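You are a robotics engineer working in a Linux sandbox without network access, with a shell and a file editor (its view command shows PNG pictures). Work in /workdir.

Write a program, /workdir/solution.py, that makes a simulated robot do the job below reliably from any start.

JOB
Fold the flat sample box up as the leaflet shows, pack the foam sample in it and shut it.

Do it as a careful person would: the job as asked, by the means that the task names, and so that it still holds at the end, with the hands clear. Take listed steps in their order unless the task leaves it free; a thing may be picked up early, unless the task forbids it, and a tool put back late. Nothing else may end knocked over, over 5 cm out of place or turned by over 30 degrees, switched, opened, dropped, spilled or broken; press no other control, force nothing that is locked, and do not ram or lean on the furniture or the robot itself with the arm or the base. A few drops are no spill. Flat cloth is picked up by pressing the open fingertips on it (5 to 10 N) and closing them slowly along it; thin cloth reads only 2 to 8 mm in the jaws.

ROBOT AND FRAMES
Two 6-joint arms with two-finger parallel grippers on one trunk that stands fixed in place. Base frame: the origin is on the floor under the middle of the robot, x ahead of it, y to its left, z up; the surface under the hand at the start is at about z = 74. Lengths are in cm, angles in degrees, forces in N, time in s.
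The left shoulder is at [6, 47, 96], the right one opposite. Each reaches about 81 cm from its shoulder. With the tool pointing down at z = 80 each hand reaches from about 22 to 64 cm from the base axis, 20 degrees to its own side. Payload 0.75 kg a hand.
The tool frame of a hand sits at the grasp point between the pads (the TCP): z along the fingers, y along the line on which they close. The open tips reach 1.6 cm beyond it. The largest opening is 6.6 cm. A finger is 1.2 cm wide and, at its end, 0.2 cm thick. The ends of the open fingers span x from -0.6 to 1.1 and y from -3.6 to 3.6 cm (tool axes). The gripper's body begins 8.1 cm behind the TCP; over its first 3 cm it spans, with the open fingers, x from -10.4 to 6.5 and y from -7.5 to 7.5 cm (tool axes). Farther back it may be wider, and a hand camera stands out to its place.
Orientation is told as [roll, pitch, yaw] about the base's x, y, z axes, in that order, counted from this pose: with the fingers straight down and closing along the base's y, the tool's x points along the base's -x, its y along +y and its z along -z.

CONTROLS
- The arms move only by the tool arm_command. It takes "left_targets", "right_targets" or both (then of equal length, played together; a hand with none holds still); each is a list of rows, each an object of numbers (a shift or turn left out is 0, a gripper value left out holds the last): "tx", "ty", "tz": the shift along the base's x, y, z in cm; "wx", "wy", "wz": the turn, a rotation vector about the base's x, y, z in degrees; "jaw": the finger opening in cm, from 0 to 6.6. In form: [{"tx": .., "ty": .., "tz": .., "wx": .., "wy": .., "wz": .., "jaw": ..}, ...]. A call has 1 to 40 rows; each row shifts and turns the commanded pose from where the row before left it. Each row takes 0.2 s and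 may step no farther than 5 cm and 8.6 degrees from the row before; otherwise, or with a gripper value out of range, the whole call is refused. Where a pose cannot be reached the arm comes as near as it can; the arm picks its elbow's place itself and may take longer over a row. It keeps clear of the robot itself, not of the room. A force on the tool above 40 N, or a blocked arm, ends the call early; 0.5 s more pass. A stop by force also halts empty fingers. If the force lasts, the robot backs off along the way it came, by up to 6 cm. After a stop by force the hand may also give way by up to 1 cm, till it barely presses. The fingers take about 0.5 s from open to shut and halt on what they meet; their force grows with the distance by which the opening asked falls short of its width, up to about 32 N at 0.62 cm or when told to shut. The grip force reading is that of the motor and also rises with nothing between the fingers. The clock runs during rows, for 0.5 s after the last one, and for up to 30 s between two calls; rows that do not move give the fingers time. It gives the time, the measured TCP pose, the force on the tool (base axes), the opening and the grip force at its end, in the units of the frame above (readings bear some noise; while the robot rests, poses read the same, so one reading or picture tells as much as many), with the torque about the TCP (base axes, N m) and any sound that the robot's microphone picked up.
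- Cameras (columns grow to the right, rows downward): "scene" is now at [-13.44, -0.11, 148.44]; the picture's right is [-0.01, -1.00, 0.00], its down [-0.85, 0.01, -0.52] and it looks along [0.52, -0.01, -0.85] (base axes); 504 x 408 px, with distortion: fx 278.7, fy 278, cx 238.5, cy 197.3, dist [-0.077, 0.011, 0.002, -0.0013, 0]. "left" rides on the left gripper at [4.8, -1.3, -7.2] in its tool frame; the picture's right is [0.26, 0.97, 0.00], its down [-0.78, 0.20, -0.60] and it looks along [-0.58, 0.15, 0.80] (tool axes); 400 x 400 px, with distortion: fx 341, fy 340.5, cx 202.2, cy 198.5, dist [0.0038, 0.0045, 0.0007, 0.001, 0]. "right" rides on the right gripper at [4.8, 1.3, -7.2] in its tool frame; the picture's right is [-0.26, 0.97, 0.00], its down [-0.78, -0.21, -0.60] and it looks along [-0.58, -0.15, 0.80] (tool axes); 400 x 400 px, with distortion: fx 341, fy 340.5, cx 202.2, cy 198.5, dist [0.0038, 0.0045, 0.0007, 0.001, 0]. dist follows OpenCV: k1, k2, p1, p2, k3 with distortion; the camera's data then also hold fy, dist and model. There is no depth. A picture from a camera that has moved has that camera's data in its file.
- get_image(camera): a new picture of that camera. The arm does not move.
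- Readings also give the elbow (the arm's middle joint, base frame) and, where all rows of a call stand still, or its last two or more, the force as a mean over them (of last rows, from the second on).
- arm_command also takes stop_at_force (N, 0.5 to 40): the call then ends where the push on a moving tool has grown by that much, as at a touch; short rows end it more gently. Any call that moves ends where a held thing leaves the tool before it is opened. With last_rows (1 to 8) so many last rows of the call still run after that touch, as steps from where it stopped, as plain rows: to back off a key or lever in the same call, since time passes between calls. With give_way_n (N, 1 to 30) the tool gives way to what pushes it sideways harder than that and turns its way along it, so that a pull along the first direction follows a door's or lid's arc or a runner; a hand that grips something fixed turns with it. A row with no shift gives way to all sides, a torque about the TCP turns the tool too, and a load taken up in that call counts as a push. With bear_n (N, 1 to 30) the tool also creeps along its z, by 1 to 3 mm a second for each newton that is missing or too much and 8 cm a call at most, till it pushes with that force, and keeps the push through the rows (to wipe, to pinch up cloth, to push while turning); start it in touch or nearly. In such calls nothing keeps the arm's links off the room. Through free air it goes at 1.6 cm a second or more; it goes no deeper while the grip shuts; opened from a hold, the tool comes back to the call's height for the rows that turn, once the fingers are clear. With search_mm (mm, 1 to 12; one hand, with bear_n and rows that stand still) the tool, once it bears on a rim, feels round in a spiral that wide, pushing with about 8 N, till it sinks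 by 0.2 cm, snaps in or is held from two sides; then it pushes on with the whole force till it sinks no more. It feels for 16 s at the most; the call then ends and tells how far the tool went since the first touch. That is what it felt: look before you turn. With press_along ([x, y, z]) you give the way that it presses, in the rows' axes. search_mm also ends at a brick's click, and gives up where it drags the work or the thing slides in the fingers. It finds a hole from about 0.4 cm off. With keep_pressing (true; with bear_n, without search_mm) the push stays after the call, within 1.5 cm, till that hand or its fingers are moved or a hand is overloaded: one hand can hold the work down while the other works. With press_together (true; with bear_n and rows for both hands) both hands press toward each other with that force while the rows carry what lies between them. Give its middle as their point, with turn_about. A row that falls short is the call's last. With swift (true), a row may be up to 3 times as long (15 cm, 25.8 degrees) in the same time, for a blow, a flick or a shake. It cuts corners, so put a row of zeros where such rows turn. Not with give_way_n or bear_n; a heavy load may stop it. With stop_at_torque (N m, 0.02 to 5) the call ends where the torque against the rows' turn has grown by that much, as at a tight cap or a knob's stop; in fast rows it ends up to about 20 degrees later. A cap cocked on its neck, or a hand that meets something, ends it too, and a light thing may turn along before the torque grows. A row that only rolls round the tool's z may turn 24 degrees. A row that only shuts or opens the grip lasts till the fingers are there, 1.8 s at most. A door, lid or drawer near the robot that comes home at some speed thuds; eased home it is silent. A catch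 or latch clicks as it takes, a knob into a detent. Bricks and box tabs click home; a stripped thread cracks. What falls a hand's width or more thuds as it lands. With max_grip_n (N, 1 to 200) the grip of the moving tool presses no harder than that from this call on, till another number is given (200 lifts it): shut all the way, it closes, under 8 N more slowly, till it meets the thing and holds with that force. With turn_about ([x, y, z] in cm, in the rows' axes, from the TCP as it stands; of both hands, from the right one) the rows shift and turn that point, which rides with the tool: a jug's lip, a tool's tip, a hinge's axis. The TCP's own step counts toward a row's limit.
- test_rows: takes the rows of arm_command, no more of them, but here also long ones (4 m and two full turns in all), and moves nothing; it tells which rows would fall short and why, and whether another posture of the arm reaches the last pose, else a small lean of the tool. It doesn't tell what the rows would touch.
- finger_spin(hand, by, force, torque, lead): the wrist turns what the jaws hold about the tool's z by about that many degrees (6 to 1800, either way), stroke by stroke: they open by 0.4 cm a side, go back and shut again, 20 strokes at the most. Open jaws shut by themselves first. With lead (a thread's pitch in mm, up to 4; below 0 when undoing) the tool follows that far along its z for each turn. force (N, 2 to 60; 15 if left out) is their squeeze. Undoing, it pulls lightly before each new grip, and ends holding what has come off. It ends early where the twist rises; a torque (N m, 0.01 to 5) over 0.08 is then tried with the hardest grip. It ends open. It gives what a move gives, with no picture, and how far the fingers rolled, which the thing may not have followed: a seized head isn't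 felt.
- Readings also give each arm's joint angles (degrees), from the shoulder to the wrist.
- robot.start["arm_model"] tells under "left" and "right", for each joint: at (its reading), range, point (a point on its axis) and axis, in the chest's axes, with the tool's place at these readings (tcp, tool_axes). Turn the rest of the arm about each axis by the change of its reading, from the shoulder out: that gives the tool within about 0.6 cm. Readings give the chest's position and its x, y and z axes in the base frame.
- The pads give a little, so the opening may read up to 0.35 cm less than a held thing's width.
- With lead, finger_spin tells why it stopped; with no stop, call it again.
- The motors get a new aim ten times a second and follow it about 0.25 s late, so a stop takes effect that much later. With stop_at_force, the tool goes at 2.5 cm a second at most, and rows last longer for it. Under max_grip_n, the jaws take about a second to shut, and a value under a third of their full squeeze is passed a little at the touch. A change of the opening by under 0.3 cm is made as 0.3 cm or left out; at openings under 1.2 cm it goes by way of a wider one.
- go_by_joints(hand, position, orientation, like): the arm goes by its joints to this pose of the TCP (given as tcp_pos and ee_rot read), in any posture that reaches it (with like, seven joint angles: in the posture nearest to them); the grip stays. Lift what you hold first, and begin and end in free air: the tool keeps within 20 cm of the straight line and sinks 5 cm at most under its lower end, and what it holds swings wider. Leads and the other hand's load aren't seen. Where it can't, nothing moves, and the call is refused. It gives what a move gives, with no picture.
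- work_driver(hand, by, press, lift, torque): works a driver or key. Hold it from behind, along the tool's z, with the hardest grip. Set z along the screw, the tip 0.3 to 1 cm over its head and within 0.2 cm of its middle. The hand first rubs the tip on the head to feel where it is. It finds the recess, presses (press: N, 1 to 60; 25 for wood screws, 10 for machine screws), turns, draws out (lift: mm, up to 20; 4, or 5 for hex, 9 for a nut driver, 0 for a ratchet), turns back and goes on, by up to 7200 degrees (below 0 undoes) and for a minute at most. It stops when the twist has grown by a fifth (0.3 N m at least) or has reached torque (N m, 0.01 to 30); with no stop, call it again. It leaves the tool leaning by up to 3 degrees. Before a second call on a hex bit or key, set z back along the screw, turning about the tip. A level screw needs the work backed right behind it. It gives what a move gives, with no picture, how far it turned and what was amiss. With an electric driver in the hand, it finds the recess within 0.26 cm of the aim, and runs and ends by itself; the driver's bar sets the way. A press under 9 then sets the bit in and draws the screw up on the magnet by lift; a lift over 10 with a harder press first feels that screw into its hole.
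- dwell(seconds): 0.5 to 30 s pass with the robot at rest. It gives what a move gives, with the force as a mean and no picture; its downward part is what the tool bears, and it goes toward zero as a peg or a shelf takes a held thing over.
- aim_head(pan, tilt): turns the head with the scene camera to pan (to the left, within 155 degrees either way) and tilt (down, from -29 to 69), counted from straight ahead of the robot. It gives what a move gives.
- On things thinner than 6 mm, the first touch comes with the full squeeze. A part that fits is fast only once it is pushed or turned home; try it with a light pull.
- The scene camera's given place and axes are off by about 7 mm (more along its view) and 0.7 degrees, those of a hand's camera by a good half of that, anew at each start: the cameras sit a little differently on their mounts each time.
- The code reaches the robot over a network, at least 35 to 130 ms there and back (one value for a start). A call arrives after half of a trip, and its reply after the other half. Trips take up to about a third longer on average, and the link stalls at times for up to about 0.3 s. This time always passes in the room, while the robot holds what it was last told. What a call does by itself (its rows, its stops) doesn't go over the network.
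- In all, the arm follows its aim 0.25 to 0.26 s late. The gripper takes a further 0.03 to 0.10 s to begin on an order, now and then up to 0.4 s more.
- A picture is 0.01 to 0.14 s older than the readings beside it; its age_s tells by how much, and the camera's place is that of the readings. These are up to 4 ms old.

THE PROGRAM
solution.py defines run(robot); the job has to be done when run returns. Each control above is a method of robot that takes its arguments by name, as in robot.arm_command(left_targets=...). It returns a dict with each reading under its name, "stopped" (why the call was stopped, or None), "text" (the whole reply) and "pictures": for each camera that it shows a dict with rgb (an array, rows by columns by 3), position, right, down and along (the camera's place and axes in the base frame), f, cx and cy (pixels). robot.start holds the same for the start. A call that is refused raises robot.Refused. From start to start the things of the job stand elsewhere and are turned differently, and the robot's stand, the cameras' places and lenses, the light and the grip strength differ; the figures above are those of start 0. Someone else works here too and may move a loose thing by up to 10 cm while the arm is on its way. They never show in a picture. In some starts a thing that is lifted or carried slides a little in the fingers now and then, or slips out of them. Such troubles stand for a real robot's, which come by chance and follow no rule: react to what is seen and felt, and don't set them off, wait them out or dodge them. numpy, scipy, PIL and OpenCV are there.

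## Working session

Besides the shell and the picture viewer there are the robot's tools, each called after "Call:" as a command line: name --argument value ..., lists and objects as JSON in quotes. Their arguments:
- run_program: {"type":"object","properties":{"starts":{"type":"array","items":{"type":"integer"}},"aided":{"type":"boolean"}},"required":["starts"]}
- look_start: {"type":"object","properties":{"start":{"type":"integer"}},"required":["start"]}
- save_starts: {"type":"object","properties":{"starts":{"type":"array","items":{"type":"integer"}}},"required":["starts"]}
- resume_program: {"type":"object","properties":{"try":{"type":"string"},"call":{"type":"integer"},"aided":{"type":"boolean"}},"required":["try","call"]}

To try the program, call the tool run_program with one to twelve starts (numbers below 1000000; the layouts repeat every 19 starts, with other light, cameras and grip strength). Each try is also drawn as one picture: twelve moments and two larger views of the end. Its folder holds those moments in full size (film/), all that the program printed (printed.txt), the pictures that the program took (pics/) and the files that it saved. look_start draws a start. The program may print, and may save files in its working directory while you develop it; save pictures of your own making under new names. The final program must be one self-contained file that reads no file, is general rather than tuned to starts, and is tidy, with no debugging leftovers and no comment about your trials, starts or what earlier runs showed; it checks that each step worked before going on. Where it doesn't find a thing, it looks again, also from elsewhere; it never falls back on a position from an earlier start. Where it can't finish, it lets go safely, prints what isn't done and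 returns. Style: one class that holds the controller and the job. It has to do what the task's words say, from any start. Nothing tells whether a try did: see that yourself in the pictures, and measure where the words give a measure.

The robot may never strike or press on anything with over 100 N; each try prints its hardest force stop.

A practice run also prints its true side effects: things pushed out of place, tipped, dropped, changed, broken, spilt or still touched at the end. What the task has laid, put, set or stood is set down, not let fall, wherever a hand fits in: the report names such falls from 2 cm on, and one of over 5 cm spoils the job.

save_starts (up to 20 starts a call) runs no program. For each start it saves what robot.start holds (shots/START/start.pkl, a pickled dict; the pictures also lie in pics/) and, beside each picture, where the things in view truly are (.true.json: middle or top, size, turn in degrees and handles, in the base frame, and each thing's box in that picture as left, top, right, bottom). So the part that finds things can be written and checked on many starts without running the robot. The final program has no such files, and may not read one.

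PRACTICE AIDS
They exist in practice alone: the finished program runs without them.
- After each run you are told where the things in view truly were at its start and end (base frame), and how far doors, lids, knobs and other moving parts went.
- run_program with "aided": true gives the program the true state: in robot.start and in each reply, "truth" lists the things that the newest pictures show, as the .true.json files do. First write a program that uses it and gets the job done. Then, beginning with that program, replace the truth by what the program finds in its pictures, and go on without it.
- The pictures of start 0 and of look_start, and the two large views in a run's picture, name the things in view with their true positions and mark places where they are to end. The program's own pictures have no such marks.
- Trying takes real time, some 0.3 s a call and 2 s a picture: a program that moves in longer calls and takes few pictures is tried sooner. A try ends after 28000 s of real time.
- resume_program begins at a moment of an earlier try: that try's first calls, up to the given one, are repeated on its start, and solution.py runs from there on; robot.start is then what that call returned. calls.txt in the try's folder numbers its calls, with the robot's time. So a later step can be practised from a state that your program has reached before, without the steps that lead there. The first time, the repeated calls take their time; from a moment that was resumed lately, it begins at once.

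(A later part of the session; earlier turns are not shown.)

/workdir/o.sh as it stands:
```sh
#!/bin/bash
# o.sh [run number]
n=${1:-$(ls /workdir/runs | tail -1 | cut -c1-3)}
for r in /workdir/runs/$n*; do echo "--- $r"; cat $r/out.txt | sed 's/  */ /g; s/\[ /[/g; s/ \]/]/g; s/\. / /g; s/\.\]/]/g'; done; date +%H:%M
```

Call:
run_program --starts '[4,11,13,18]' --aided true

```text
start 4: the program ran to its end; ended at 604 s after 315 calls; force stops 0; side effects: none; picture: runs/063_start4/film.png
truly, at the start (base frame, cm): flat sample box middle [36.2, 4.1, 74.1], turned 10.0 degrees; foam sample middle [36.8, -24.4, 75.7], turned 47.0 degrees; flat sample box inside top [36.2, 4.3, 74.2], turned 10.0 degrees; flat sample box inner wall middle [39.2, -12.8, 74.1], turned to -0.0 degrees (shut 90.0, open 0.0); flat sample box left front ear middle [26.2, -9.5, 74.1], turned to -0.0 degrees (shut 90.0, open 0.0); flat sample box wall top middle [38.7, -10.0, 74.1], turned to -0.0 degrees (shut 90.0, open 0.0); flat sample box front wall middle [38.2, -7.3, 74.1], turned to -0.0 degrees (shut 90.0, open 0.0); flat sample box back wall middle [34.1, 15.5, 74.1], turned to -0.0 degrees (shut 90.0, open 0.0); flat sample box left back ear middle [22.2, 13.3, 74.1], turned to 0.0 degrees (shut 90.0, open 0.0); flat sample box lid middle [32.1, 26.5, 74.1], turned to 0.0 degrees (shut 90.0, open 0.0); flat sample box right back ear middle [46.1, 17.6, 74.1], turned to 0.0 degrees (shut 90.0, open 0.0); flat sample box left side middle [24.2, 2.0, 74.1], turned to 0.0 degrees (shut 90.0, open 0.0); flat sample box left lid wing middle [20.9, 24.9, 74.1], turned to 0.0 degrees (shut 90.0, open 0.0); flat sample box right side middle [48.2, 6.3,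 74.1], turned to 0.0 degrees (shut 90.0, open 0.0); flat sample box right front ear middle [50.2, -5.2, 74.1], turned to -0.0 degrees (shut 90.0, open 0.0); flat sample box right lid wing middle [43.2, 28.9, 74.1], turned to 0.0 degrees (shut 90.0, open 0.0)
truly, at the end (base frame, cm): flat sample box middle [40.4, 6.4, 74.1], turned 18.0 degrees; foam sample middle [36.8, -24.4, 75.7], turned 47.0 degrees; flat sample box inside top [40.4, 6.5, 74.2], turned 18.0 degrees; flat sample box lid flap middle [30.0, 38.3, 74.1], turned to 0.0 degrees (shut 90.0, open 0.0); flat sample box lid middle [33.4, 28.0, 74.1], turned to 0.0 degrees (shut 90.0, open 0.0); flat sample box right lid wing middle [44.0, 31.9, 74.1], turned to 0.1 degrees (shut 90.0, open 0.0); flat sample box left lid wing middle [22.5, 24.9, 74.1], turned to 0.0 degrees (shut 90.0, open 0.0); flat sample box back wall middle [36.9, 17.4, 74.1], turned to -0.0 degrees (shut 90.0, open 0.0); flat sample box left front ear middle [34.3, -7.8, 76.6], turned to -9.8 degrees (shut 90.0, open 0.0); flat sample box inner wall middle [45.8, -10.0, 74.1], turned to -0.0 degrees (shut 90.0, open 0.0)
truly, parts that move: flat sample box inner wall turns from 90 (shut) to 0 (open) degrees: -0 at the start, -0 to -0 on the way, -0 at the end; flat sample box left front ear turns from 90 (shut) to 0 (open) degrees: -0 at the start, -27.5 to 1.3 on the way, -9.8 at the end; flat sample box wall top turns from 90 (shut) to 0 (open) degrees: -0 at the start, -0 to 0.7 on the way, 0.6 at the end; flat sample box front wall turns from 90 (shut) to 0 (open) degrees: -0 at the start, -0.1 to 1.3 on the way, 0 at the end; flat sample box back wall turns from 90 (shut) to 0 (open) degrees: -0 at the start, -1.6 to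 0.1 on the way, -0 at the end; flat sample box left back ear turns from 90 (shut) to 0 (open) degrees: 0 at the start, -27.6 to 158.3 on the way, 89 at the end; flat sample box lid turns from 90 (shut) to 0 (open) degrees: 0 at the start, -0.8 to 0.2 on the way, 0 at the end; flat sample box right back ear turns from 90 (shut) to 0 (open) degrees: 0 at the start, -11.2 to 157.1 on the way, 88.4 at the end
While raising the sides: the far side wall does not come up.
While folding the ears in: the foam is not where it was.
While folding the ears in: the foam is not where it was.
While folding the ears in: the foam is not where it was.
While folding the ears in: the foam is not where it was.
While folding the ears in: the foam is not where it was.
Not done: folding the ears in, folding the front wall, bending the back wall, wings and flap, packing the foam, shutting the lid.

start 11: the program ran to its end; ended at 189 s after 71 calls; force stops 0; side effects: none; picture: runs/063_start11/film.png
truly, at the start (base frame, cm): flat sample box middle [45.9, 21.3, 74.1], turned 2.0 degrees; foam sample middle [44.0, -7.1, 75.7], turned -152.0 degrees; flat sample box inside top [45.9, 21.4, 74.2], turned 2.0 degrees; flat sample box left side middle [33.7, 20.8, 74.1], turned to 0.0 degrees (shut 90.0, open 0.0); flat sample box left back ear middle [33.2, 32.3, 74.1], turned to 0.0 degrees (shut 90.0, open 0.0); flat sample box left front ear middle [34.2, 9.2, 74.1], turned to -0.0 degrees (shut 90.0, open 0.0); flat sample box back wall middle [45.4, 32.9, 74.1], turned to -0.0 degrees (shut 90.0, open 0.0); flat sample box inner wall middle [46.6, 4.1, 74.1], turned to -0.0 degrees (shut 90.0, open 0.0); flat sample box wall top middle [46.5, 6.9,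 74.1], turned to -0.0 degrees (shut 90.0, open 0.0); flat sample box left lid wing middle [33.6, 44.0, 74.1], turned to 0.0 degrees (shut 90.0, open 0.0); flat sample box front wall middle [46.4, 9.8, 74.1], turned to -0.0 degrees (shut 90.0, open 0.0); flat sample box lid middle [44.9, 44.1, 74.1], turned to 0.0 degrees (shut 90.0, open 0.0); flat sample box right side middle [58.1, 21.9, 74.1], turned to 0.0 degrees (shut 90.0, open 0.0); flat sample box right back ear middle [57.6, 33.3, 74.1], turned to 0.0 degrees (shut 90.0, open 0.0); flat sample box right front ear middle [58.6, 10.2, 74.1], turned to -0.0 degrees (shut 90.0, open 0.0)
truly, at the end (base frame, cm): flat sample box middle [45.9, 21.3, 74.1], turned 2.0 degrees; foam sample middle [44.0, -7.1, 75.7], turned -152.0 degrees; flat sample box inside top [45.9, 21.4, 74.2], turned 2.0 degrees; flat sample box left lid wing middle [33.6, 44.0, 74.1], turned to 0.0 degrees (shut 90.0, open 0.0); flat sample box left back ear middle [33.2, 32.3, 74.1], turned to 0.0 degrees (shut 90.0, open 0.0); flat sample box lid middle [44.9, 44.1, 74.1], turned to 0.0 degrees (shut 90.0, open 0.0); flat sample box back wall middle [45.4, 32.9, 74.1], turned to -0.0 degrees (shut 90.0, open 0.0); flat sample box left side middle [33.7, 20.8, 74.1], turned to 0.0 degrees (shut 90.0, open 0.0); flat sample box lid flap middle [44.4, 54.9, 74.1], turned to 0.0 degrees (shut 90.0, open 0.0); flat sample box right lid wing middle [56.2, 44.9, 74.1], turned to 0.0 degrees (shut 90.0, open 0.0); flat sample box right back ear middle [57.6, 33.3, 74.1], turned to 0.0 degrees (shut 90.0, open 0.0); yellow t-shirt middle [40.9, -68.9, 77.5], its own corners (two of the hem, then the upper outer ends) [[33.0, -68.4, 74.2],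 [40.6, -66.5, 74.1], [42.7, -78.8, 74.1], [34.9, -61.7, 74.3]], the middle of its top edge [50.2, -74.1, 74.2], 18% lying open; flat sample box left front ear middle [34.2, 9.2, 74.1], turned to -0.0 degrees (shut 90.0, open 0.0); flat sample box right side middle [58.1, 21.9, 74.1], turned to 0.0 degrees (shut 90.0, open 0.0)
truly, parts that move: flat sample box left side turns from 90 (shut) to 0 (open) degrees: 0 at the start, 0 to 0 on the way, 0 at the end; flat sample box left back ear turns from 90 (shut) to 0 (open) degrees: 0 at the start, 0 to 0 on the way, 0 at the end; flat sample box left front ear turns from 90 (shut) to 0 (open) degrees: -0 at the start, -0 to -0 on the way, -0 at the end; flat sample box back wall turns from 90 (shut) to 0 (open) degrees: -0 at the start, -0 to -0 on the way, -0 at the end; flat sample box inner wall turns from 90 (shut) to 0 (open) degrees: -0 at the start, -0 to -0 on the way, -0 at the end; flat sample box wall top turns from 90 (shut) to 0 (open) degrees: -0 at the start, -0 to -0 on the way, -0 at the end; flat sample box left lid wing turns from 90 (shut) to 0 (open) degrees: 0 at the start, 0 to 0 on the way, 0 at the end; flat sample box front wall turns from 90 (shut) to 0 (open) degrees: -0 at the start, -0 to -0 on the way, -0 at the end
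While raising the sides: the foam is not where it was.
While raising the sides: the foam is not where it was.
While raising the sides: the foam is not where it was.
While raising the sides: the foam is not where it was.
While raising the sides: the foam is not where it was.
Not done: raising the sides, folding the ears in, folding the front wall, bending the back wall, wings and flap, packing the foam, shutting the lid.

start 13: the program ran to its end; ended at 342 s after 161 calls; force stops 5, the hardest at 40 N; side effects: none; picture: runs/063_start13/film.png
truly, at the start (base frame, cm): flat sample box middle [40.2, 16.4, 74.1], turned -3.0 degrees; foam sample middle [46.0, -15.2, 75.7], turned 17.0 degrees; flat sample box inside top [40.2, 16.5, 74.2], turned -3.0 degrees; flat sample box inner wall middle [39.5, -0.8, 74.1], turned to -0.0 degrees (shut 90.0, open 0.0); flat sample box wall top middle [39.6, 2.0, 74.1], turned to -0.0 degrees (shut 90.0, open 0.0); flat sample box front wall middle [39.7, 4.8, 74.1], turned to -0.0 degrees (shut 90.0, open 0.0); flat sample box left front ear middle [27.5, 5.3, 74.1], turned to -0.0 degrees (shut 90.0, open 0.0); flat sample box back wall middle [40.8, 27.9, 74.1], turned to -0.0 degrees (shut 90.0, open 0.0); flat sample box lid middle [41.3, 39.1, 74.1], turned to 0.0 degrees (shut 90.0, open 0.0); flat sample box right back ear middle [52.9, 27.3, 74.1], turned to 0.0 degrees (shut 90.0, open 0.0); flat sample box right lid wing middle [52.6, 39.0, 74.1], turned to 0.0 degrees (shut 90.0, open 0.0); flat sample box right front ear middle [51.9, 4.2, 74.1], turned to -0.0 degrees (shut 90.0, open 0.0); flat sample box left back ear middle [28.6, 28.4, 74.1], turned to 0.0 degrees (shut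 90.0, open 0.0); flat sample box left lid wing middle [30.0, 40.0, 74.1], turned to 0.0 degrees (shut 90.0, open 0.0); flat sample box lid flap middle [41.8, 49.9, 74.1], turned to 0.0 degrees (shut 90.0, open 0.0); flat sample box right side middle [52.4, 15.8, 74.1], turned to 0.0 degrees (shut 90.0, open 0.0)
truly, at the end (base frame, cm): flat sample box middle [42.3, 16.5, 74.1], turned -4.0 degrees; foam sample middle [46.0, -15.2, 75.7], turned 17.0 degrees; flat sample box inside top [42.3, 16.7, 74.2], turned -4.0 degrees; flat sample box left lid wing middle [32.5, 40.4, 74.1], turned to 0.0 degrees (shut 90.0, open 0.0); flat sample box left back ear middle [30.9, 28.8, 74.1], turned to 0.0 degrees (shut 90.0, open 0.0); flat sample box lid middle [43.7, 39.3, 74.1], turned to 0.0 degrees (shut 90.0, open 0.0); flat sample box lid flap middle [44.4, 50.0, 74.1], turned to 0.0 degrees (shut 90.0, open 0.0); flat sample box back wall middle [43.0, 28.1, 74.1], turned to -0.0 degrees (shut 90.0, open 0.0); flat sample box left side middle [30.1, 17.3, 74.1], turned to 0.2 degrees (shut 90.0, open 0.0); flat sample box right lid wing middle [55.1, 38.9, 74.1], turned to 0.0 degrees (shut 90.0, open 0.0); flat sample box right back ear middle [55.2, 27.3, 74.1], turned to 0.0 degrees (shut 90.0, open 0.0)
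truly, parts that move: flat sample box inner wall turns from 90 (shut) to 0 (open) degrees: -0 at the start, -0 to -0 on the way, -0 at the end; flat sample box wall top turns from 90 (shut) to 0 (open) degrees: -0 at the start, -0 to 0.3 on the way, 0.3 at the end; flat sample box front wall turns from 90 (shut) to 0 (open) degrees: -0 at the start, -0 to -0 on the way, -0 at the end; flat sample box left front ear turns from 90 (shut) to 0 (open) degrees: -0 at the start, -0 to 0.6 on the way, 0.6 at the end; flat sample box back wall turns from 90 (shut) to 0 (open) degrees: -0 at the start, -0.1 to -0 on the way, -0 at the end; flat sample box lid turns from 90 (shut) to 0 (open) degrees: 0 at the start, 0 to 0.1 on the way, 0 at the end; flat sample box right back ear turns from 90 (shut) to 0 (open) degrees: 0 at the start, 0 to 0 on the way, 0 at the end; flat sample box right lid wing turns from 90 (shut) to 0 (open) degrees: 0 at the start, 0 to 0 on the way, 0 at the end
While raising the sides: a move ended early: stopped in row 6 (left hand): the force on the tool passed its limit at 40 N (the readings are from after the stop); the commanded pose is now the measured one.
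While raising the sides: a move ended early: stopped in row 6 (left hand): the force on the tool passed its limit at 40 N (the readings are from after the stop); the commanded pose is now the measured one.
While raising the sides: a move ended early: stopped in row 6 (left hand): the force on the tool passed its limit at 40 N (the readings are from after the stop); the commanded pose is now the measured one.
While raising the sides: a move ended early: stopped in row 6 (left hand): the force on the tool passed its limit at 40 N (the readings are from after the stop); the commanded pose is now the measured one.
While raising the sides: a move ended early: stopped in row 6 (left hand): the force on the tool passed its limit at 40 N (the readings are from after the stop); the commanded pose is now the measured one.
Not done: raising the sides, folding the ears in, folding the front wall, bending the back wall, wings and flap, packing the foam, shutting the lid.

start 18: the program ran to its end; ended at 183 s after 70 calls; force stops 0; side effects: none; picture: runs/063_start18/film.png
truly, at the start (base frame, cm): flat sample box middle [46.6, 9.0, 74.1], turned 2.0 degrees; foam sample middle [50.0, -20.4, 75.7], turned 99.0 degrees; flat sample box inside top [46.6, 9.1, 74.2], turned 2.0 degrees; flat sample box left side middle [34.4, 8.6, 74.1], turned to 0.0 degrees (shut 90.0, open 0.0); flat sample box inner wall middle [47.1, -8.2, 74.1], turned to -0.0 degrees (shut 90.0, open 0.0); flat sample box left back ear middle [34.1, 20.1, 74.1], turned to 0.0 degrees (shut 90.0, open 0.0); flat sample box left front ear middle [34.8, -3.0, 74.1], turned to -0.0 degrees (shut 90.0, open 0.0); flat sample box wall top middle [47.0, -5.4, 74.1], turned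 to -0.0 degrees (shut 90.0, open 0.0); flat sample box front wall middle [46.9, -2.6, 74.1], turned to -0.0 degrees (shut 90.0, open 0.0); flat sample box back wall middle [46.3, 20.6, 74.1], turned to -0.0 degrees (shut 90.0, open 0.0); flat sample box left lid wing middle [34.6, 31.8, 74.1], turned to 0.0 degrees (shut 90.0, open 0.0); flat sample box lid middle [46.0, 31.8, 74.1], turned to 0.0 degrees (shut 90.0, open 0.0); flat sample box right side middle [58.8, 9.3, 74.1], turned to 0.0 degrees (shut 90.0, open 0.0); flat sample box right front ear middle [59.1, -2.3, 74.1], turned to -0.0 degrees (shut 90.0, open 0.0); flat sample box right back ear middle [58.4, 20.8, 74.1], turned to 0.0 degrees (shut 90.0, open 0.0); flat sample box right lid wing middle [57.3, 32.4, 74.1], turned to 0.0 degrees (shut 90.0, open 0.0)
truly, at the end (base frame, cm): flat sample box middle [46.6, 9.0, 74.1], turned 2.0 degrees; foam sample middle [50.0, -20.4, 75.7], turned 99.0 degrees; flat sample box inside top [46.6, 9.1, 74.2], turned 2.0 degrees; flat sample box left lid wing middle [34.6, 31.8, 74.1], turned to 0.0 degrees (shut 90.0, open 0.0); flat sample box lid flap middle [45.7, 42.5, 74.1], turned to 0.0 degrees (shut 90.0, open 0.0); flat sample box lid middle [46.0, 31.8, 74.1], turned to 0.0 degrees (shut 90.0, open 0.0); flat sample box left back ear middle [34.1, 20.1, 74.1], turned to 0.0 degrees (shut 90.0, open 0.0); flat sample box back wall middle [46.3, 20.6, 74.1], turned to -0.0 degrees (shut 90.0, open 0.0); flat sample box right lid wing middle [57.3, 32.4, 74.1], turned to 0.0 degrees (shut 90.0, open 0.0); flat sample box left side middle [34.4, 8.6, 74.1], turned to 0.0 degrees (shut 90.0, open 0.0)
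truly, parts that move: flat sample box left side turns from 90 (shut) to 0 (open) degrees: 0 at the start, 0 to 0 on the way, 0 at the end; flat sample box inner wall turns from 90 (shut) to 0 (open) degrees: -0 at the start, -0 to -0 on the way, -0 at the end; flat sample box left back ear turns from 90 (shut) to 0 (open) degrees: 0 at the start, 0 to 0 on the way, 0 at the end; flat sample box left front ear turns from 90 (shut) to 0 (open) degrees: -0 at the start, -0 to -0 on the way, -0 at the end; flat sample box wall top turns from 90 (shut) to 0 (open) degrees: -0 at the start, -0 to -0 on the way, -0 at the end; flat sample box front wall turns from 90 (shut) to 0 (open) degrees: -0 at the start, -0 to -0 on the way, -0 at the end; flat sample box back wall turns from 90 (shut) to 0 (open) degrees: -0 at the start, -0 to -0 on the way, -0 at the end; flat sample box left lid wing turns from 90 (shut) to 0 (open) degrees: 0 at the start, 0 to 0 on the way, 0 at the end
While raising the sides: the foam is not where it was.
While raising the sides: the foam is not where it was.
While raising the sides: the foam is not where it was.
While raising the sides: the foam is not where it was.
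While raising the sides: the foam is not where it was.
Not done: raising the sides, folding the ears in, folding the front wall, bending the back wall, wings and flap, packing the foam, shutting the lid.
```

```bash
cd /workdir; ./o.sh
```

```text
--- /workdir/runs/063_start11
== get_ready call 0 t=0 cpu=1
 #6 look 272/5 [45.5 21.4 2.7] err[-0.4 -0 0.2]
 #24 look 272/5 [45.8 21.3 2.4] err[-0.1 -0.2 0]
 #25 look 272/5 [45.8 21.3 2.4] err[-0.1 -0.2 -0]
 #41 look 272/5 [45.9 21.4 2.6] err[0 -0 0.2]
 sightings [7, 7] cost 22 [-0.7 0.2 -0.4 2.2 0.8 -1.8] [1.1 0.1 -0.2 -2.7 -0.4 -0.5] table [56.5 26 0.5] leaflet [65.5 22 1.5]
== raise_sides call 41 t=100 cpu=15
 #42 look 272/5 [45.9 21.4 2.6] err[0 -0 0.2] fs=1(0) ns=-1(0)
 carry foam [44 -7.2 28.1] to [59 -20 45]
 LET GO <run_path>.Stuck: the foam is not where it was
== raise_sides2 call 47 t=119 cpu=18
 #48 look 272/5 [45.9 21.4 2.6] err[0 -0 0.2] fs=1(0) ns=-1(0)
 carry foam [44 -7.2 28.1] to [59 -20 45]
 LET GO <run_path>.Stuck: the foam is not where it was
== raise_sides3 call 53 t=137 cpu=21
 #54 look 272/5 [45.9 21.4 2.6] err[0 -0 0.2] fs=1(0) ns=-1(0)
 carry foam [44 -7.2 28.1] to [59 -20 45]
 LET GO <run_path>.Stuck: the foam is not where it was
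== raise_sides4 call 59 t=154 cpu=25
 #60 look 272/5 [45.9 21.4 2.6] err[0 -0 0.2] fs=1(0) ns=-1(0)
 carry foam [44 -7.2 28.1] to [59 -20 45]
 LET GO <run_path>.Stuck: the foam is not where it was
== raise_sides5 call 65 t=172 cpu=28
 #66 look 271/5 [45.9 21.4 2.6] err[0 -0 0.2] fs=1(0) ns=-1(0)
 carry foam [44 -7.2 28.1] to [59 -20 45]
 LET GO <run_path>.Stuck: the foam is not where it was
end 71 188.8 cpu=31
#71 final [45.9 21.4 2.4] 
--- /workdir/runs/063_start13
== get_ready call 0 t=0 cpu=1
 #6 look 272/4 [40 15.9 -3.5] err[-0.3 -0.6 -0.8]
 foam [45.1 -15.8 -163.9] true [46 -15.2 17]
 #23 look 272/4 [39.8 15.7 -3.6] err[-0.5 -0.8 -0.9]
 #24 look 272/4 [39.8 15.7 -3.6] err[-0.5 -0.8 -0.9]
 foam [44.9 -16 -164.2] true [46 -15.2 17]
 #41 look 272/3 [40.3 16.2 -2.8] err[0 -0.3 -0]
 sightings [7, 7] cost 23 [-1.6 -0 0 5 -0.2 -0.3] [0.8 0.3 -0 -3.1 0.4 -1] table [53 16 0.5] leaflet [60.5 12 -1.5]
== raise_sides call 41 t=113 cpu=16
 #42 look 273/4 [40.3 16.2 -2.8] err[0 -0.3 -0] fs=1(0) ns=-1(0)
 arranged ('near side', 'left', 4.5, 12) 0s
 #44 look 254/5 [40.3 16.2 -2.8] err[0 -0.3 0]
 #52 look 208/3 [40.3 16.2 -2.7] err[0 -0.3 0]
 #58 look 235/4 [40.6 16.2 -3.6] err[0 -0.3 -0.2] ns=0(1)
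 #63 STOPPED stopped in row 6 (left hand): the force on the tool passed its limit at 40 N (the readings are from after the stop); the commanded pose is now the mea
 LET GO <run_path>.Stuck: a move ended early: stopped in row 6 (left hand): the force on the tool passed its limit at 40 N (the readings are from after the stop); the commanded pose is now the measured one
== raise_sides2 call 67 t=164 cpu=18
 #68 look 272/4 [40.6 16.3 -3.5] err[0 -0.3 -0.3] fs=1(0) ns=-0(1)
 arranged ('near side', 'left', 4.5, 12) 0s
 #70 look 256/4 [40.6 16.2 -3.6] err[0 -0.3 -0.2]
 #78 look 209/2 [40.7 16.3 -3.5] err[0 -0.3 -0.2]
 #83 STOPPED stopped in row 6 (left hand): the force on the tool passed its limit at 40 N (the readings are from after the stop); the commanded pose is now the mea
 LET GO <run_path>.Stuck: a move ended early: stopped in row 6 (left hand): the force on the tool passed its limit at 40 N (the readings are from after the stop); the commanded pose is now the measured one
== raise_sides3 call 87 t=203 cpu=20
 #88 look 272/3 [40.7 16.3 -3.5] err[0 -0.3 -0.3] fs=0(0) ns=-1(1)
 arranged ('near side', 'left', 4.5, 12) 0s
 #90 look 253/11 [40.7 16.3 -3.5] err[0 -0.3 0]
 #98 look 212/0 [40.7 16.3 -3.5] err[0.1 -0.3 0]
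 #106 look 224/2 [41.7 16.4 -3.5] err[0 -0.3 -0.2] ns=0(0)
 #111 STOPPED stopped in row 6 (left hand): the force on the tool passed its limit at 40 N (the readings are from after the stop); the commanded pose is now the mea
 LET GO <run_path>.Stuck: a move ended early: stopped in row 6 (left hand): the force on the tool passed its limit at 40 N (the readings are from after the stop); the commanded pose is now the measured one
== raise_sides4 call 115 t=255 cpu=22
 #116 look 272/4 [41.8 16.3 -3.5] err[0 -0.3 -0] fs=1(0) ns=-0(0)
 arranged ('near side', 'left', 4.5, 12) 0s
 #118 look 258/11 [41.8 16.3 -3.5] err[0 -0.3 -0.1]
 #126 look 207/3 [41.7 16.4 -3.5] err[0 -0.3 -0.1]
 #128 STOPPED stopped in row 6 (left hand): the force on the tool passed its limit at 40 N (the readings are from after the stop); the commanded pose is now the mea
 LET GO <run_path>.Stuck: a move ended early: stopped in row 6 (left hand): the force on the tool passed its limit at 40 N (the readings are from after the stop); the commanded pose is now the measured one
== raise_sides5 call 132 t=291 cpu=24
 #133 look 271/4 [41.7 16.4 -3.5] err[0 -0.3 -0] fs=1(0) ns=-0(0)
 arranged ('near side', 'left', 4.5, 12) 0s
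 #135 look 256/7 [41.8 16.3 -3.5] err[0 -0.3 -0.1]
 #143 look 205/3 [41.7 16.3 -3.5] err[0 -0.3 -0.1]
 #152 look 227/3 [42.3 16.4 -3.8] err[-0 -0.3 -0.1] ns=-0(0)
 #157 STOPPED stopped in row 6 (left hand): the force on the tool passed its limit at 40 N (the readings are from after the stop); the commanded pose is now the mea
 LET GO <run_path>.Stuck: a move ended early: stopped in row 6 (left hand): the force on the tool passed its limit at 40 N (the readings are from after the stop); the commanded pose is now the measured one
end 161 342.0 cpu=27
#161 final [42.3 16.7 -3.8] 
--- /workdir/runs/063_start18
== get_ready call 0 t=0 cpu=1
 #6 look 271/4 [45.2 9.2 2.3] err[-1.4 0.1 0.6]
 foam [49 -20.2 -80.3] true [50 -20.4 99]
 #23 look 271/5 [46.5 8.8 1.5] err[-0 -0.3 -0.2]
 #24 look 271/5 [46.5 8.8 1.5] err[-0 -0.3 -0.2]
 #40 look 271/5 [46.6 8.8 1.6] err[-0 -0.3 -0.1]
 sightings [7, 7] cost 21 [-0.4 -0.3 0.4 2.4 -0.8 0.3] [1.1 0.2 0.1 -3.8 -0.1 4.3] table [57 10.5 0.5] leaflet [65 3 3.5]
== raise_sides call 40 t=104 cpu=15
 #41 look 271/4 [46.6 8.8 1.6] err[-0 -0.3 -0.1] fs=1(0) ns=-1(0)
 carry foam [50 -20.7 -81] to [59 -23 -45]
 LET GO <run_path>.Stuck: the foam is not where it was
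== raise_sides2 call 46 t=121 cpu=18
 #47 look 271/4 [46.6 8.8 1.6] err[-0 -0.3 -0.1] fs=1(0) ns=-1(0)
 carry foam [50 -20.7 -81] to [59 -23 -45]
 LET GO <run_path>.Stuck: the foam is not where it was
== raise_sides3 call 52 t=136 cpu=21
 #53 look 271/4 [46.6 8.8 1.6] err[-0 -0.3 -0.1] fs=1(0) ns=-1(0)
 carry foam [50 -20.7 -80.3] to [59 -23 -45]
 LET GO <run_path>.Stuck: the foam is not where it was
== raise_sides4 call 58 t=152 cpu=23
 #59 look 271/4 [46.6 8.8 1.6] err[-0 -0.3 -0.1] fs=1(0) ns=-1(0)
 carry foam [50 -20.7 -81] to [59 -23 -45]
 LET GO <run_path>.Stuck: the foam is not where it was
== raise_sides5 call 64 t=167 cpu=26
 #65 look 271/4 [46.6 8.8 1.6] err[-0 -0.3 -0.1] fs=1(0) ns=-1(0)
 carry foam [50 -20.7 -81] to [59 -23 -45]
 LET GO <run_path>.Stuck: the foam is not where it was
end 70 182.7 cpu=28
#70 final [46.6 9.1 1.7] 
--- /workdir/runs/063_start4
== get_ready call 0 t=0 cpu=1
 #6 look 196/5 [35.6 5 10.5]
 #23 look 196/5 [36 4.2 10.1]
 #24 look 195/6 [36 4.2 10.1]
 #41 look 196/6 [35.7 4.2 9.5] err[-0.5 -0.1 -0.7]
 sightings [7, 7] cost 40 [-0.1 -0.3 0.5 1.7 -0.3 0.4] [-1.3 -0.4 0.1 2.4 3.6 2.4] table [52.5 6 -1] leaflet [60.5 5.5 -4]
== raise_sides call 41 t=103 cpu=16
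 #42 look 195/5 [35.7 4.2 9.5] err[-0.5 -0.1 -0.7] fs=0(0) ns=-1(0)
 arranged ('far side', 'left', 4.5, 5) 0s
 #44 look 175/7 [35.7 4.2 9.5] err[-0.5 -0.1 -0.7]
 #50 look 169/7 [35.8 4.3 9.6] err[-0.5 -0 -0.9]
 #56 look 162/12 [35.6 4.4 10.2] err[-0.5 -0 -0.7] fs=1(0)
 #64 look 159/9 [35.6 4.4 10.3] err[-0.5 -0 -0.7] fs=1(0)
 #70 look 158/13 [35.4 4.5 11.1] err[-0.5 -0 -0.9] fs=1(0)
 #79 look 158/12 [35.4 4.5 11.6] err[-0.5 -0.1 -0.8] fs=1(0)
 #85 look 158/12 [35.3 4.5 11.7] err[-0.5 -0 -0.7] fs=1(0)
 #94 look 158/14 [35.2 4.5 12.2] err[-0.5 -0 -0.8] fs=1(0)
 #103 look 156/10 [35.2 4.5 12.3] err[-0.5 -0.1 -0.8] fs=1(0)
 #109 look 157/10 [35.2 4.6 12.6] err[-0.5 -0 -0.7] fs=1(0)
 #116 look 158/13 [35.1 4.6 12.8] err[-0.5 -0.1 -0.7] fs=1(0)
 LET GO <run_path>.Stuck: the far side wall does not come up
== raise_sides2 call 120 t=231 cpu=23
 #121 look 187/5 [35.1 4.5 12.7] fs=0(0) ns=-1(0)
 drag to [37.4 5 12.7]
 #123 look 160/3 [35.1 4.5 12.7] err[-0.5 -0.1 -0.6]
 #130 look 207/4 [36.7 5.3 13.5]
 arranged ('far side', 'left', 4.5, 5) 2s
 #132 look 186/5 [36.7 5.3 13.5] err[-0.5 -0.1 -0.9]
 #137 look 181/5 [36.7 5.4 13.5] err[-0.4 -0.1 -0.7]
 #146 look 172/9 [36.6 5.5 14] err[-0.5 -0.1 -0.7] fs=1(0)
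 #155 look 169/11 [36.5 5.5 14.6] err[-0.5 -0.1 -0.9] fs=1(0)
 #164 look 171/11 [36.4 5.6 15.1] err[-0.5 -0.1 -0.8] fs=3(2)
 #170 look 162/11 [36.2 5.7 15.8] err[-0.5 -0.1 -0.6] fs=15(14)
 #175 look 224/10 [36.1 5.6 15.8] err[-0.6 -0.1 -0.8] fs=81(83)
 #179 look 298/5 [36 5.6 15.7] err[-0.7 -0.1 -0.9] fs=80(83) ns=4(0)
 drag to [39.2 5.8 18]
 #181 look 259/10 [36 5.6 15.7] err[-0.7 -0.1 -0.9]
 #187 look 339/6 [39.7 5.9 17.8]
 arranged ('near side', 'left', 0, 12) 2s
 #189 look 327/17 [39.7 5.9 17.8] err[-0.7 -0.2 -0.9]
 #197 look 190/16 [39.7 6 18] err[-0.7 -0.1 -0.9]
 #203 look 181/11 [39.9 6 18] err[-0.6 -0.1 -0.7] ns=1(0)
 #210 look 192/12 [39.9 6 17.8] err[-0.6 -0.1 -0.7] ns=1(0)
 #219 look 166/13 [40 6.1 17.6] err[-0.7 -0.1 -0.6] ns=1(0)
 #226 look 193/10 [40.1 6.1 17.4] err[-0.6 -0.1 -0.9] ns=1(0)
 #233 look 203/8 [40.1 6.1 17.3] err[-0.6 -0.1 -0.9] ns=1(0)
 #239 look 173/17 [40.1 6.1 17.3] err[-0.6 -0.2 -0.6] ns=10(12)
 #244 look 276/5 [40.1 6.1 17] err[-0.6 -0.1 -0.8] ns=87(87) nfe=0(-10) nbe=0(-10)
 #248 look 401/4 [39.9 5.9 17] fs=80(83) ns=86(87) nfe=0(-10) nbe=0(-10)
== fold_ears call 248 t=468 cpu=39
 #249 look 404/3 [39.9 5.9 17] fbe=3(-1) nfe=0(-10) nbe=-9(-10)
 arranged back 0s
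 #251 look 359/2 [39.9 5.9 16.9] err[-0.6 -0.2 -0.9] nfe=0(-10)
 #258 look 344/7 [39.9 6 16.9] err[-0.6 -0.1 -0.9] nfe=0(-10)
 #268 look 246/8 [39.9 6.4 16.8] err[-0.6 -0.1 -0.7] nfe=0(-10)
 #281 look 376/3 [39.8 6.3 17.2] fbe=87(88) nfe=0(-10) nbe=87(89)
 #282 look 378/2 [39.8 6.3 17.3] ffe=2(-0) nfe=-7(-10)
 carry foam [35.9 -24.4 -133.5] to [32 -29 -90]
 LET GO <run_path>.Stuck: the foam is not where it was
== fold_ears2 call 287 t=553 cpu=45
 #288 look 377/2 [39.8 6.3 17.3] fbe=87(88) nbe=87(89)
 #289 look 379/2 [39.8 6.3 17.3] ffe=1(-0) nfe=-7(-10)
 carry foam [35.9 -24.4 -133.5] to [32 -29 -90]
 LET GO <run_path>.Stuck: the foam is not where it was
== fold_ears3 call 294 t=566 cpu=48
 #295 look 377/2 [39.8 6.3 17.3] fbe=87(88) nbe=87(89)
 #296 look 377/2 [39.8 6.3 17.3] ffe=2(-0) nfe=-7(-10)
 carry foam [35.9 -24.4 -133.5] to [32 -29 -90]
 LET GO <run_path>.Stuck: the foam is not where it was
== fold_ears4 call 301 t=578 cpu=52
 #302 look 378/2 [39.8 6.3 17.3] fbe=87(88) nbe=87(89)
 #303 look 377/2 [39.8 6.3 17.3] ffe=1(-0) nfe=-7(-10)
 carry foam [35.9 -24.4 -133.5] to [32 -29 -90]
 LET GO <run_path>.Stuck: the foam is not where it was
== fold_ears5 call 308 t=592 cpu=57
 #309 look 378/2 [39.8 6.3 17.3] fbe=87(88) nbe=87(89)
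 #310 look 379/2 [39.8 6.3 17.3] ffe=1(-0) nfe=-7(-10)
 carry foam [35.9 -24.4 -133.5] to [32 -29 -90]
 LET GO <run_path>.Stuck: the foam is not where it was
end 315 604.4 cpu=60
#315 final fs=83 fbe=88 ns=87 nfe=-10 nbe=89
23:28
```

```bash
cd /workdir; c() { sed 's/  */ /g; s/\[ /[/g; s/ \]/]/g; s/\. / /g; s/\.\]/]/g'; }; grep -E "^#(4[3-9]|5[0-9]|6[0-3]) " runs/063_start13/trace.txt | c; echo; grep -E "^#(4[3-9]|5[0-9]|6[0-9]|16[0-9]) " runs/063_start4/trace.txt | c; grep -A12 -E "^(5[4-6]|6[1-3]) " runs/063_start13/texts.txt | grep -E "^[0-9]|left_force|left_joint" | cut -c1-150; ls runs/063_start13/pics | head -50 | tr '\n' ' '
```

```text
#43 travel:439<approach:1063 r:[0.3 -12.1 8] miss[-0.3 0.2 0.2] j6.6 [40.3 16.5 -2.8] 
#45 hold:1088<raise_sides:1372 r:[-0.3 -12 1.3] miss[0.3 0 0.1] j6.6 [40.3 16.5 -2.8] 
#46 settle:355<hold:1089 r:[0.1 -11.8 1.5] miss[-0.1 -0.2 -0.1] j6.6 [40.3 16.5 -2.8] 
#47 settle:355<hold:1089 r:[-0 -12.1 1.2] miss[0.1 0.1 0.2] j6.6 [40.3 16.5 -2.8] 
#48 settle:355<hold:1089 r:[0 -12.2 1.3] miss[-0 0.2 0.1] j6.6 [40.3 16.5 -2.8] 
#49 hold:1091<raise_sides:1372 r:[0.1 -11.8 0.5] miss[-0.1 -0.2 -0.1] j6.6 [40.3 16.5 -2.8] 
#50 hold:1093<raise_sides:1372 r:[0.1 -11.7 0.4] miss[-0.1 -0.3 -0] j6.6 [40.3 16.5 -2.8] 
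#51 travel:439<approach:1063 l:[-12.6 4.5 6.8] miss[0.3 0 0.6] j6.6 [40.3 16.5 -2.8] 
#53 pry:1120<raise_side:1380 l:[-12.2 4.6 1] miss[-0.1 -0.1 0] j6.6 [40.3 16.5 -2.8] 
#54 pry:1123<raise_side:1380 l:[-11.8 4.5 0.2] miss[1.2 -0.1 0] j6.6 [40.3 16.5 -2.8] 
#55 pry:1125<raise_side:1380 l:[-9.7 4.5 3.9] miss[0.1 0 -0.3] j6.6 [40.6 16.5 -3.4] ffe=1 ns=1
#56 pry:1126<raise_side:1380 l:[-12 4.3 3.7] miss[-0.2 0.2 -0.1] j6.6 [40.6 16.5 -3.4] ffe=1 ns=1
#59 pry:1120<raise_side:1380 l:[-12.6 5.9 0.7] miss[0.3 -0.2 0.2] j6.6 [40.6 16.5 -3.4] ns=1
#60 settle:355<pry:1121 l:[-12.2 5.7 1.2] miss[-0.1 -0 -0.2] j6.6 [40.6 16.5 -3.4] ns=1
#61 settle:355<pry:1121 l:[-12.1 5.7 1] miss[-0.2 0 -0] j6.6 [40.6 16.5 -3.4] ns=1
#62 settle:355<pry:1121 l:[-12.3 5.5 1] miss[0.1 0.2 -0.1] j6.6 [40.6 16.5 -3.2] ns=1
#63 pry:1123<raise_side:1380 l:[-12.3 5.9 0.2] miss[1.6 -0.3 0.1] j6.6 [40.6 16.5 -3.4] ns=1

#43 travel:439<approach:1063 r:[-0.1 -5.1 7.7] miss[0.1 0.1 0.6] j6.61 [36.2 4.2 10.2] 
#45 hold:1088<raise_sides:1372 r:[-0.1 -5 1.6] miss[0.1 -0 -0.2] j6.61 [36.2 4.2 10.2] 
#46 settle:355<hold:1089 r:[-0 -5 1.3] miss[0 0 0.1] j6.61 [36.2 4.2 10.2] 
#47 hold:1091<raise_sides:1372 r:[0.1 -4.9 0.6] miss[-0.1 -0.1 -0.2] j6.57 [36.2 4.3 10.2] 
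#48 hold:1093<raise_sides:1372 r:[0.2 -4.8 0.5] miss[-0.1 -0.2 -0.1] j6.61 [36.2 4.4 10.4] 
#49 travel:439<approach:1063 l:[12.4 4.4 7.3] miss[-0.2 0 0.1] j6.61 [36.2 4.4 10.5] 
#51 pry:1120<raise_side:1380 l:[12.3 4.5 0.9] miss[0 0 0] j6.61 [36.3 4.4 10.4] 
#52 pry:1123<raise_side:1380 l:[11.9 4.7 0.2] miss[-1.2 -0.4 0.1] j6.61 [36.3 4.4 10.4] 
#53 pry:1125<raise_side:1380 l:[9.6 4.6 3.2] miss[-0 -0.2 0.4] j6.61 [36.1 4.4 10.9] 
#54 pry:1126<raise_side:1380 l:[12.5 4.5 3.9] miss[-0.2 -0 -0.3] j6.61 [36.1 4.4 10.9] 
#57 pry:1120<raise_side:1380 l:[12.2 5.8 0.8] miss[0.1 -0 0.2] j6.61 [36.1 4.4 10.9] 
#58 settle:355<pry:1121 l:[12.2 5.9 0.7] miss[0.1 -0.1 0.3] j6.61 [36.1 4.4 10.9] 
#59 settle:355<pry:1121 l:[12.4 5.6 1] miss[-0.1 0 -0] j6.61 [36.1 4.4 10.9] 
#60 pry:1123<raise_side:1380 l:[11.8 5.8 0.2] miss[-1 -0.3 0.1] j6.61 [36.1 4.4 10.9] 
#61 pry:1125<raise_side:1380 l:[9.7 5.6 3.8] miss[0 0.1 -0.1] j6.61 [36.1 4.4 11] 
#62 pry:1126<raise_side:1380 l:[12.4 5.7 3.9] miss[-0.1 -0 -0.3] j6.61 [36.1 4.4 11] 
#65 pry:1120<raise_side:1380 l:[12.4 3.4 0.9] miss[-0.1 -0.1 0] j6.61 [36.1 4.4 11] 
#66 pry:1123<raise_side:1380 l:[11.7 3.5 0.2] miss[-1.3 -0.4 0.1] j6.61 [36.1 4.4 11] 
#67 pry:1125<raise_side:1380 l:[9.3 3.3 3.2] miss[0.1 -0 0.4] j6.61 [35.9 4.5 12] 
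#68 pry:1126<raise_side:1380 l:[12.4 3.2 3.9] miss[-0.1 0.1 -0.3] j6.61 [35.9 4.5 12] 
#160 pry:1123<raise_side:1380 l:[11.7 3.5 0.2] miss[-1.2 -0.5 0.1] j6.61 [36.9 5.7 15.5] 
#161 pry:1125<raise_side:1380 l:[9.2 3.3 3.6] miss[0.2 0.1 -0] j6.61 [36.8 5.7 15.9] fs=2
#162 pry:1126<raise_side:1380 l:[12.4 3.3 3.9] miss[-0.1 -0.1 -0.3] j6.61 [36.8 5.7 15.9] fs=2
#165 pry:1120<raise_side:1380 l:[12.4 4.5 1] miss[-0.1 0 -0] j6.61 [36.8 5.7 15.9] fs=2
#166 pry:1123<raise_side:1380 l:[12 4.7 0.2] miss[-1.3 -0.6 0.1] j6.61 [36.8 5.7 15.9] fs=2
#167 pry:1125<raise_side:1380 l:[10.2 4.9 3.4] miss[-0.5 -0.6 0.2] j6.61 [36.7 5.7 16.4] fs=39
#168 pry:1126<raise_side:1380 l:[11.7 4 3.8] miss[0.5 0.6 -0.2] j6.61 [36.7 5.7 16.4] fs=14
54 arm_command clock: 137.0
left_force: [-20.8, 11.2, 20.6]
left_joint angles: [52.7, 23.9, 0.0, 123.4, -11.7, 31.1, -36.7]
55 arm_command clock: 141.6
left_force: [-1.3, 2.4, -6.6]
left_joint angles: [50.2, 19.0, 0.0, 121.2, -10.8, 36.3, -39.5]
56 arm_command clock: 142.8
left_force: [5.4, -6.6, -4.9]
left_joint angles: [53.6, 17.6, 0.0, 124.5, -12.2, 34.7, -34.8]
61 arm_command clock: 146.7
left_force: [3.0, -3.0, 4.8]
left_joint angles: [51.3, 21.0, 0.0, 126.8, -13.2, 28.9, -36.5]
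62 arm_command clock: 147.5
left_force: [5.0, -7.3, -7.2]
left_joint angles: [51.5, 20.9, 0.0, 126.9, -12.1, 29.0, -37.2]
63 arm_command clock: 149.6
left_force: [-2.3, 2.2, 4.2]
left_joint angles: [51.0, 23.0, 0.0, 125.5, -11.7, 30.7, -39.4]
000_left.json 000_left.png 000_right.json 000_right.png 000_scene.json 000_scene.png 005_scene.json 005_scene.png 006_scene.json 006_scene.png 007_scene.json 007_scene.png 010_left.json 010_left.png 013_left.json 013_left.png 016_left.json 016_left.png 019_left.json 019_left.png 021_left.json 021_left.png 025_left.json 025_left.png 028_left.json 028_left.png 031_scene.json 031_scene.png 032_scene.json 032_scene.png 035_right.json 035_right.png 037_right.json 037_right.png 040_right.json 040_right.png 042_right.json 042_right.png 045_right.json 045_right.png 048_right.json 048_right.png 052_right.json 052_right.png 055_scene.json 055_scene.png 056_scene.json 056_scene.png 059_scene.json 059_scene.png 
```

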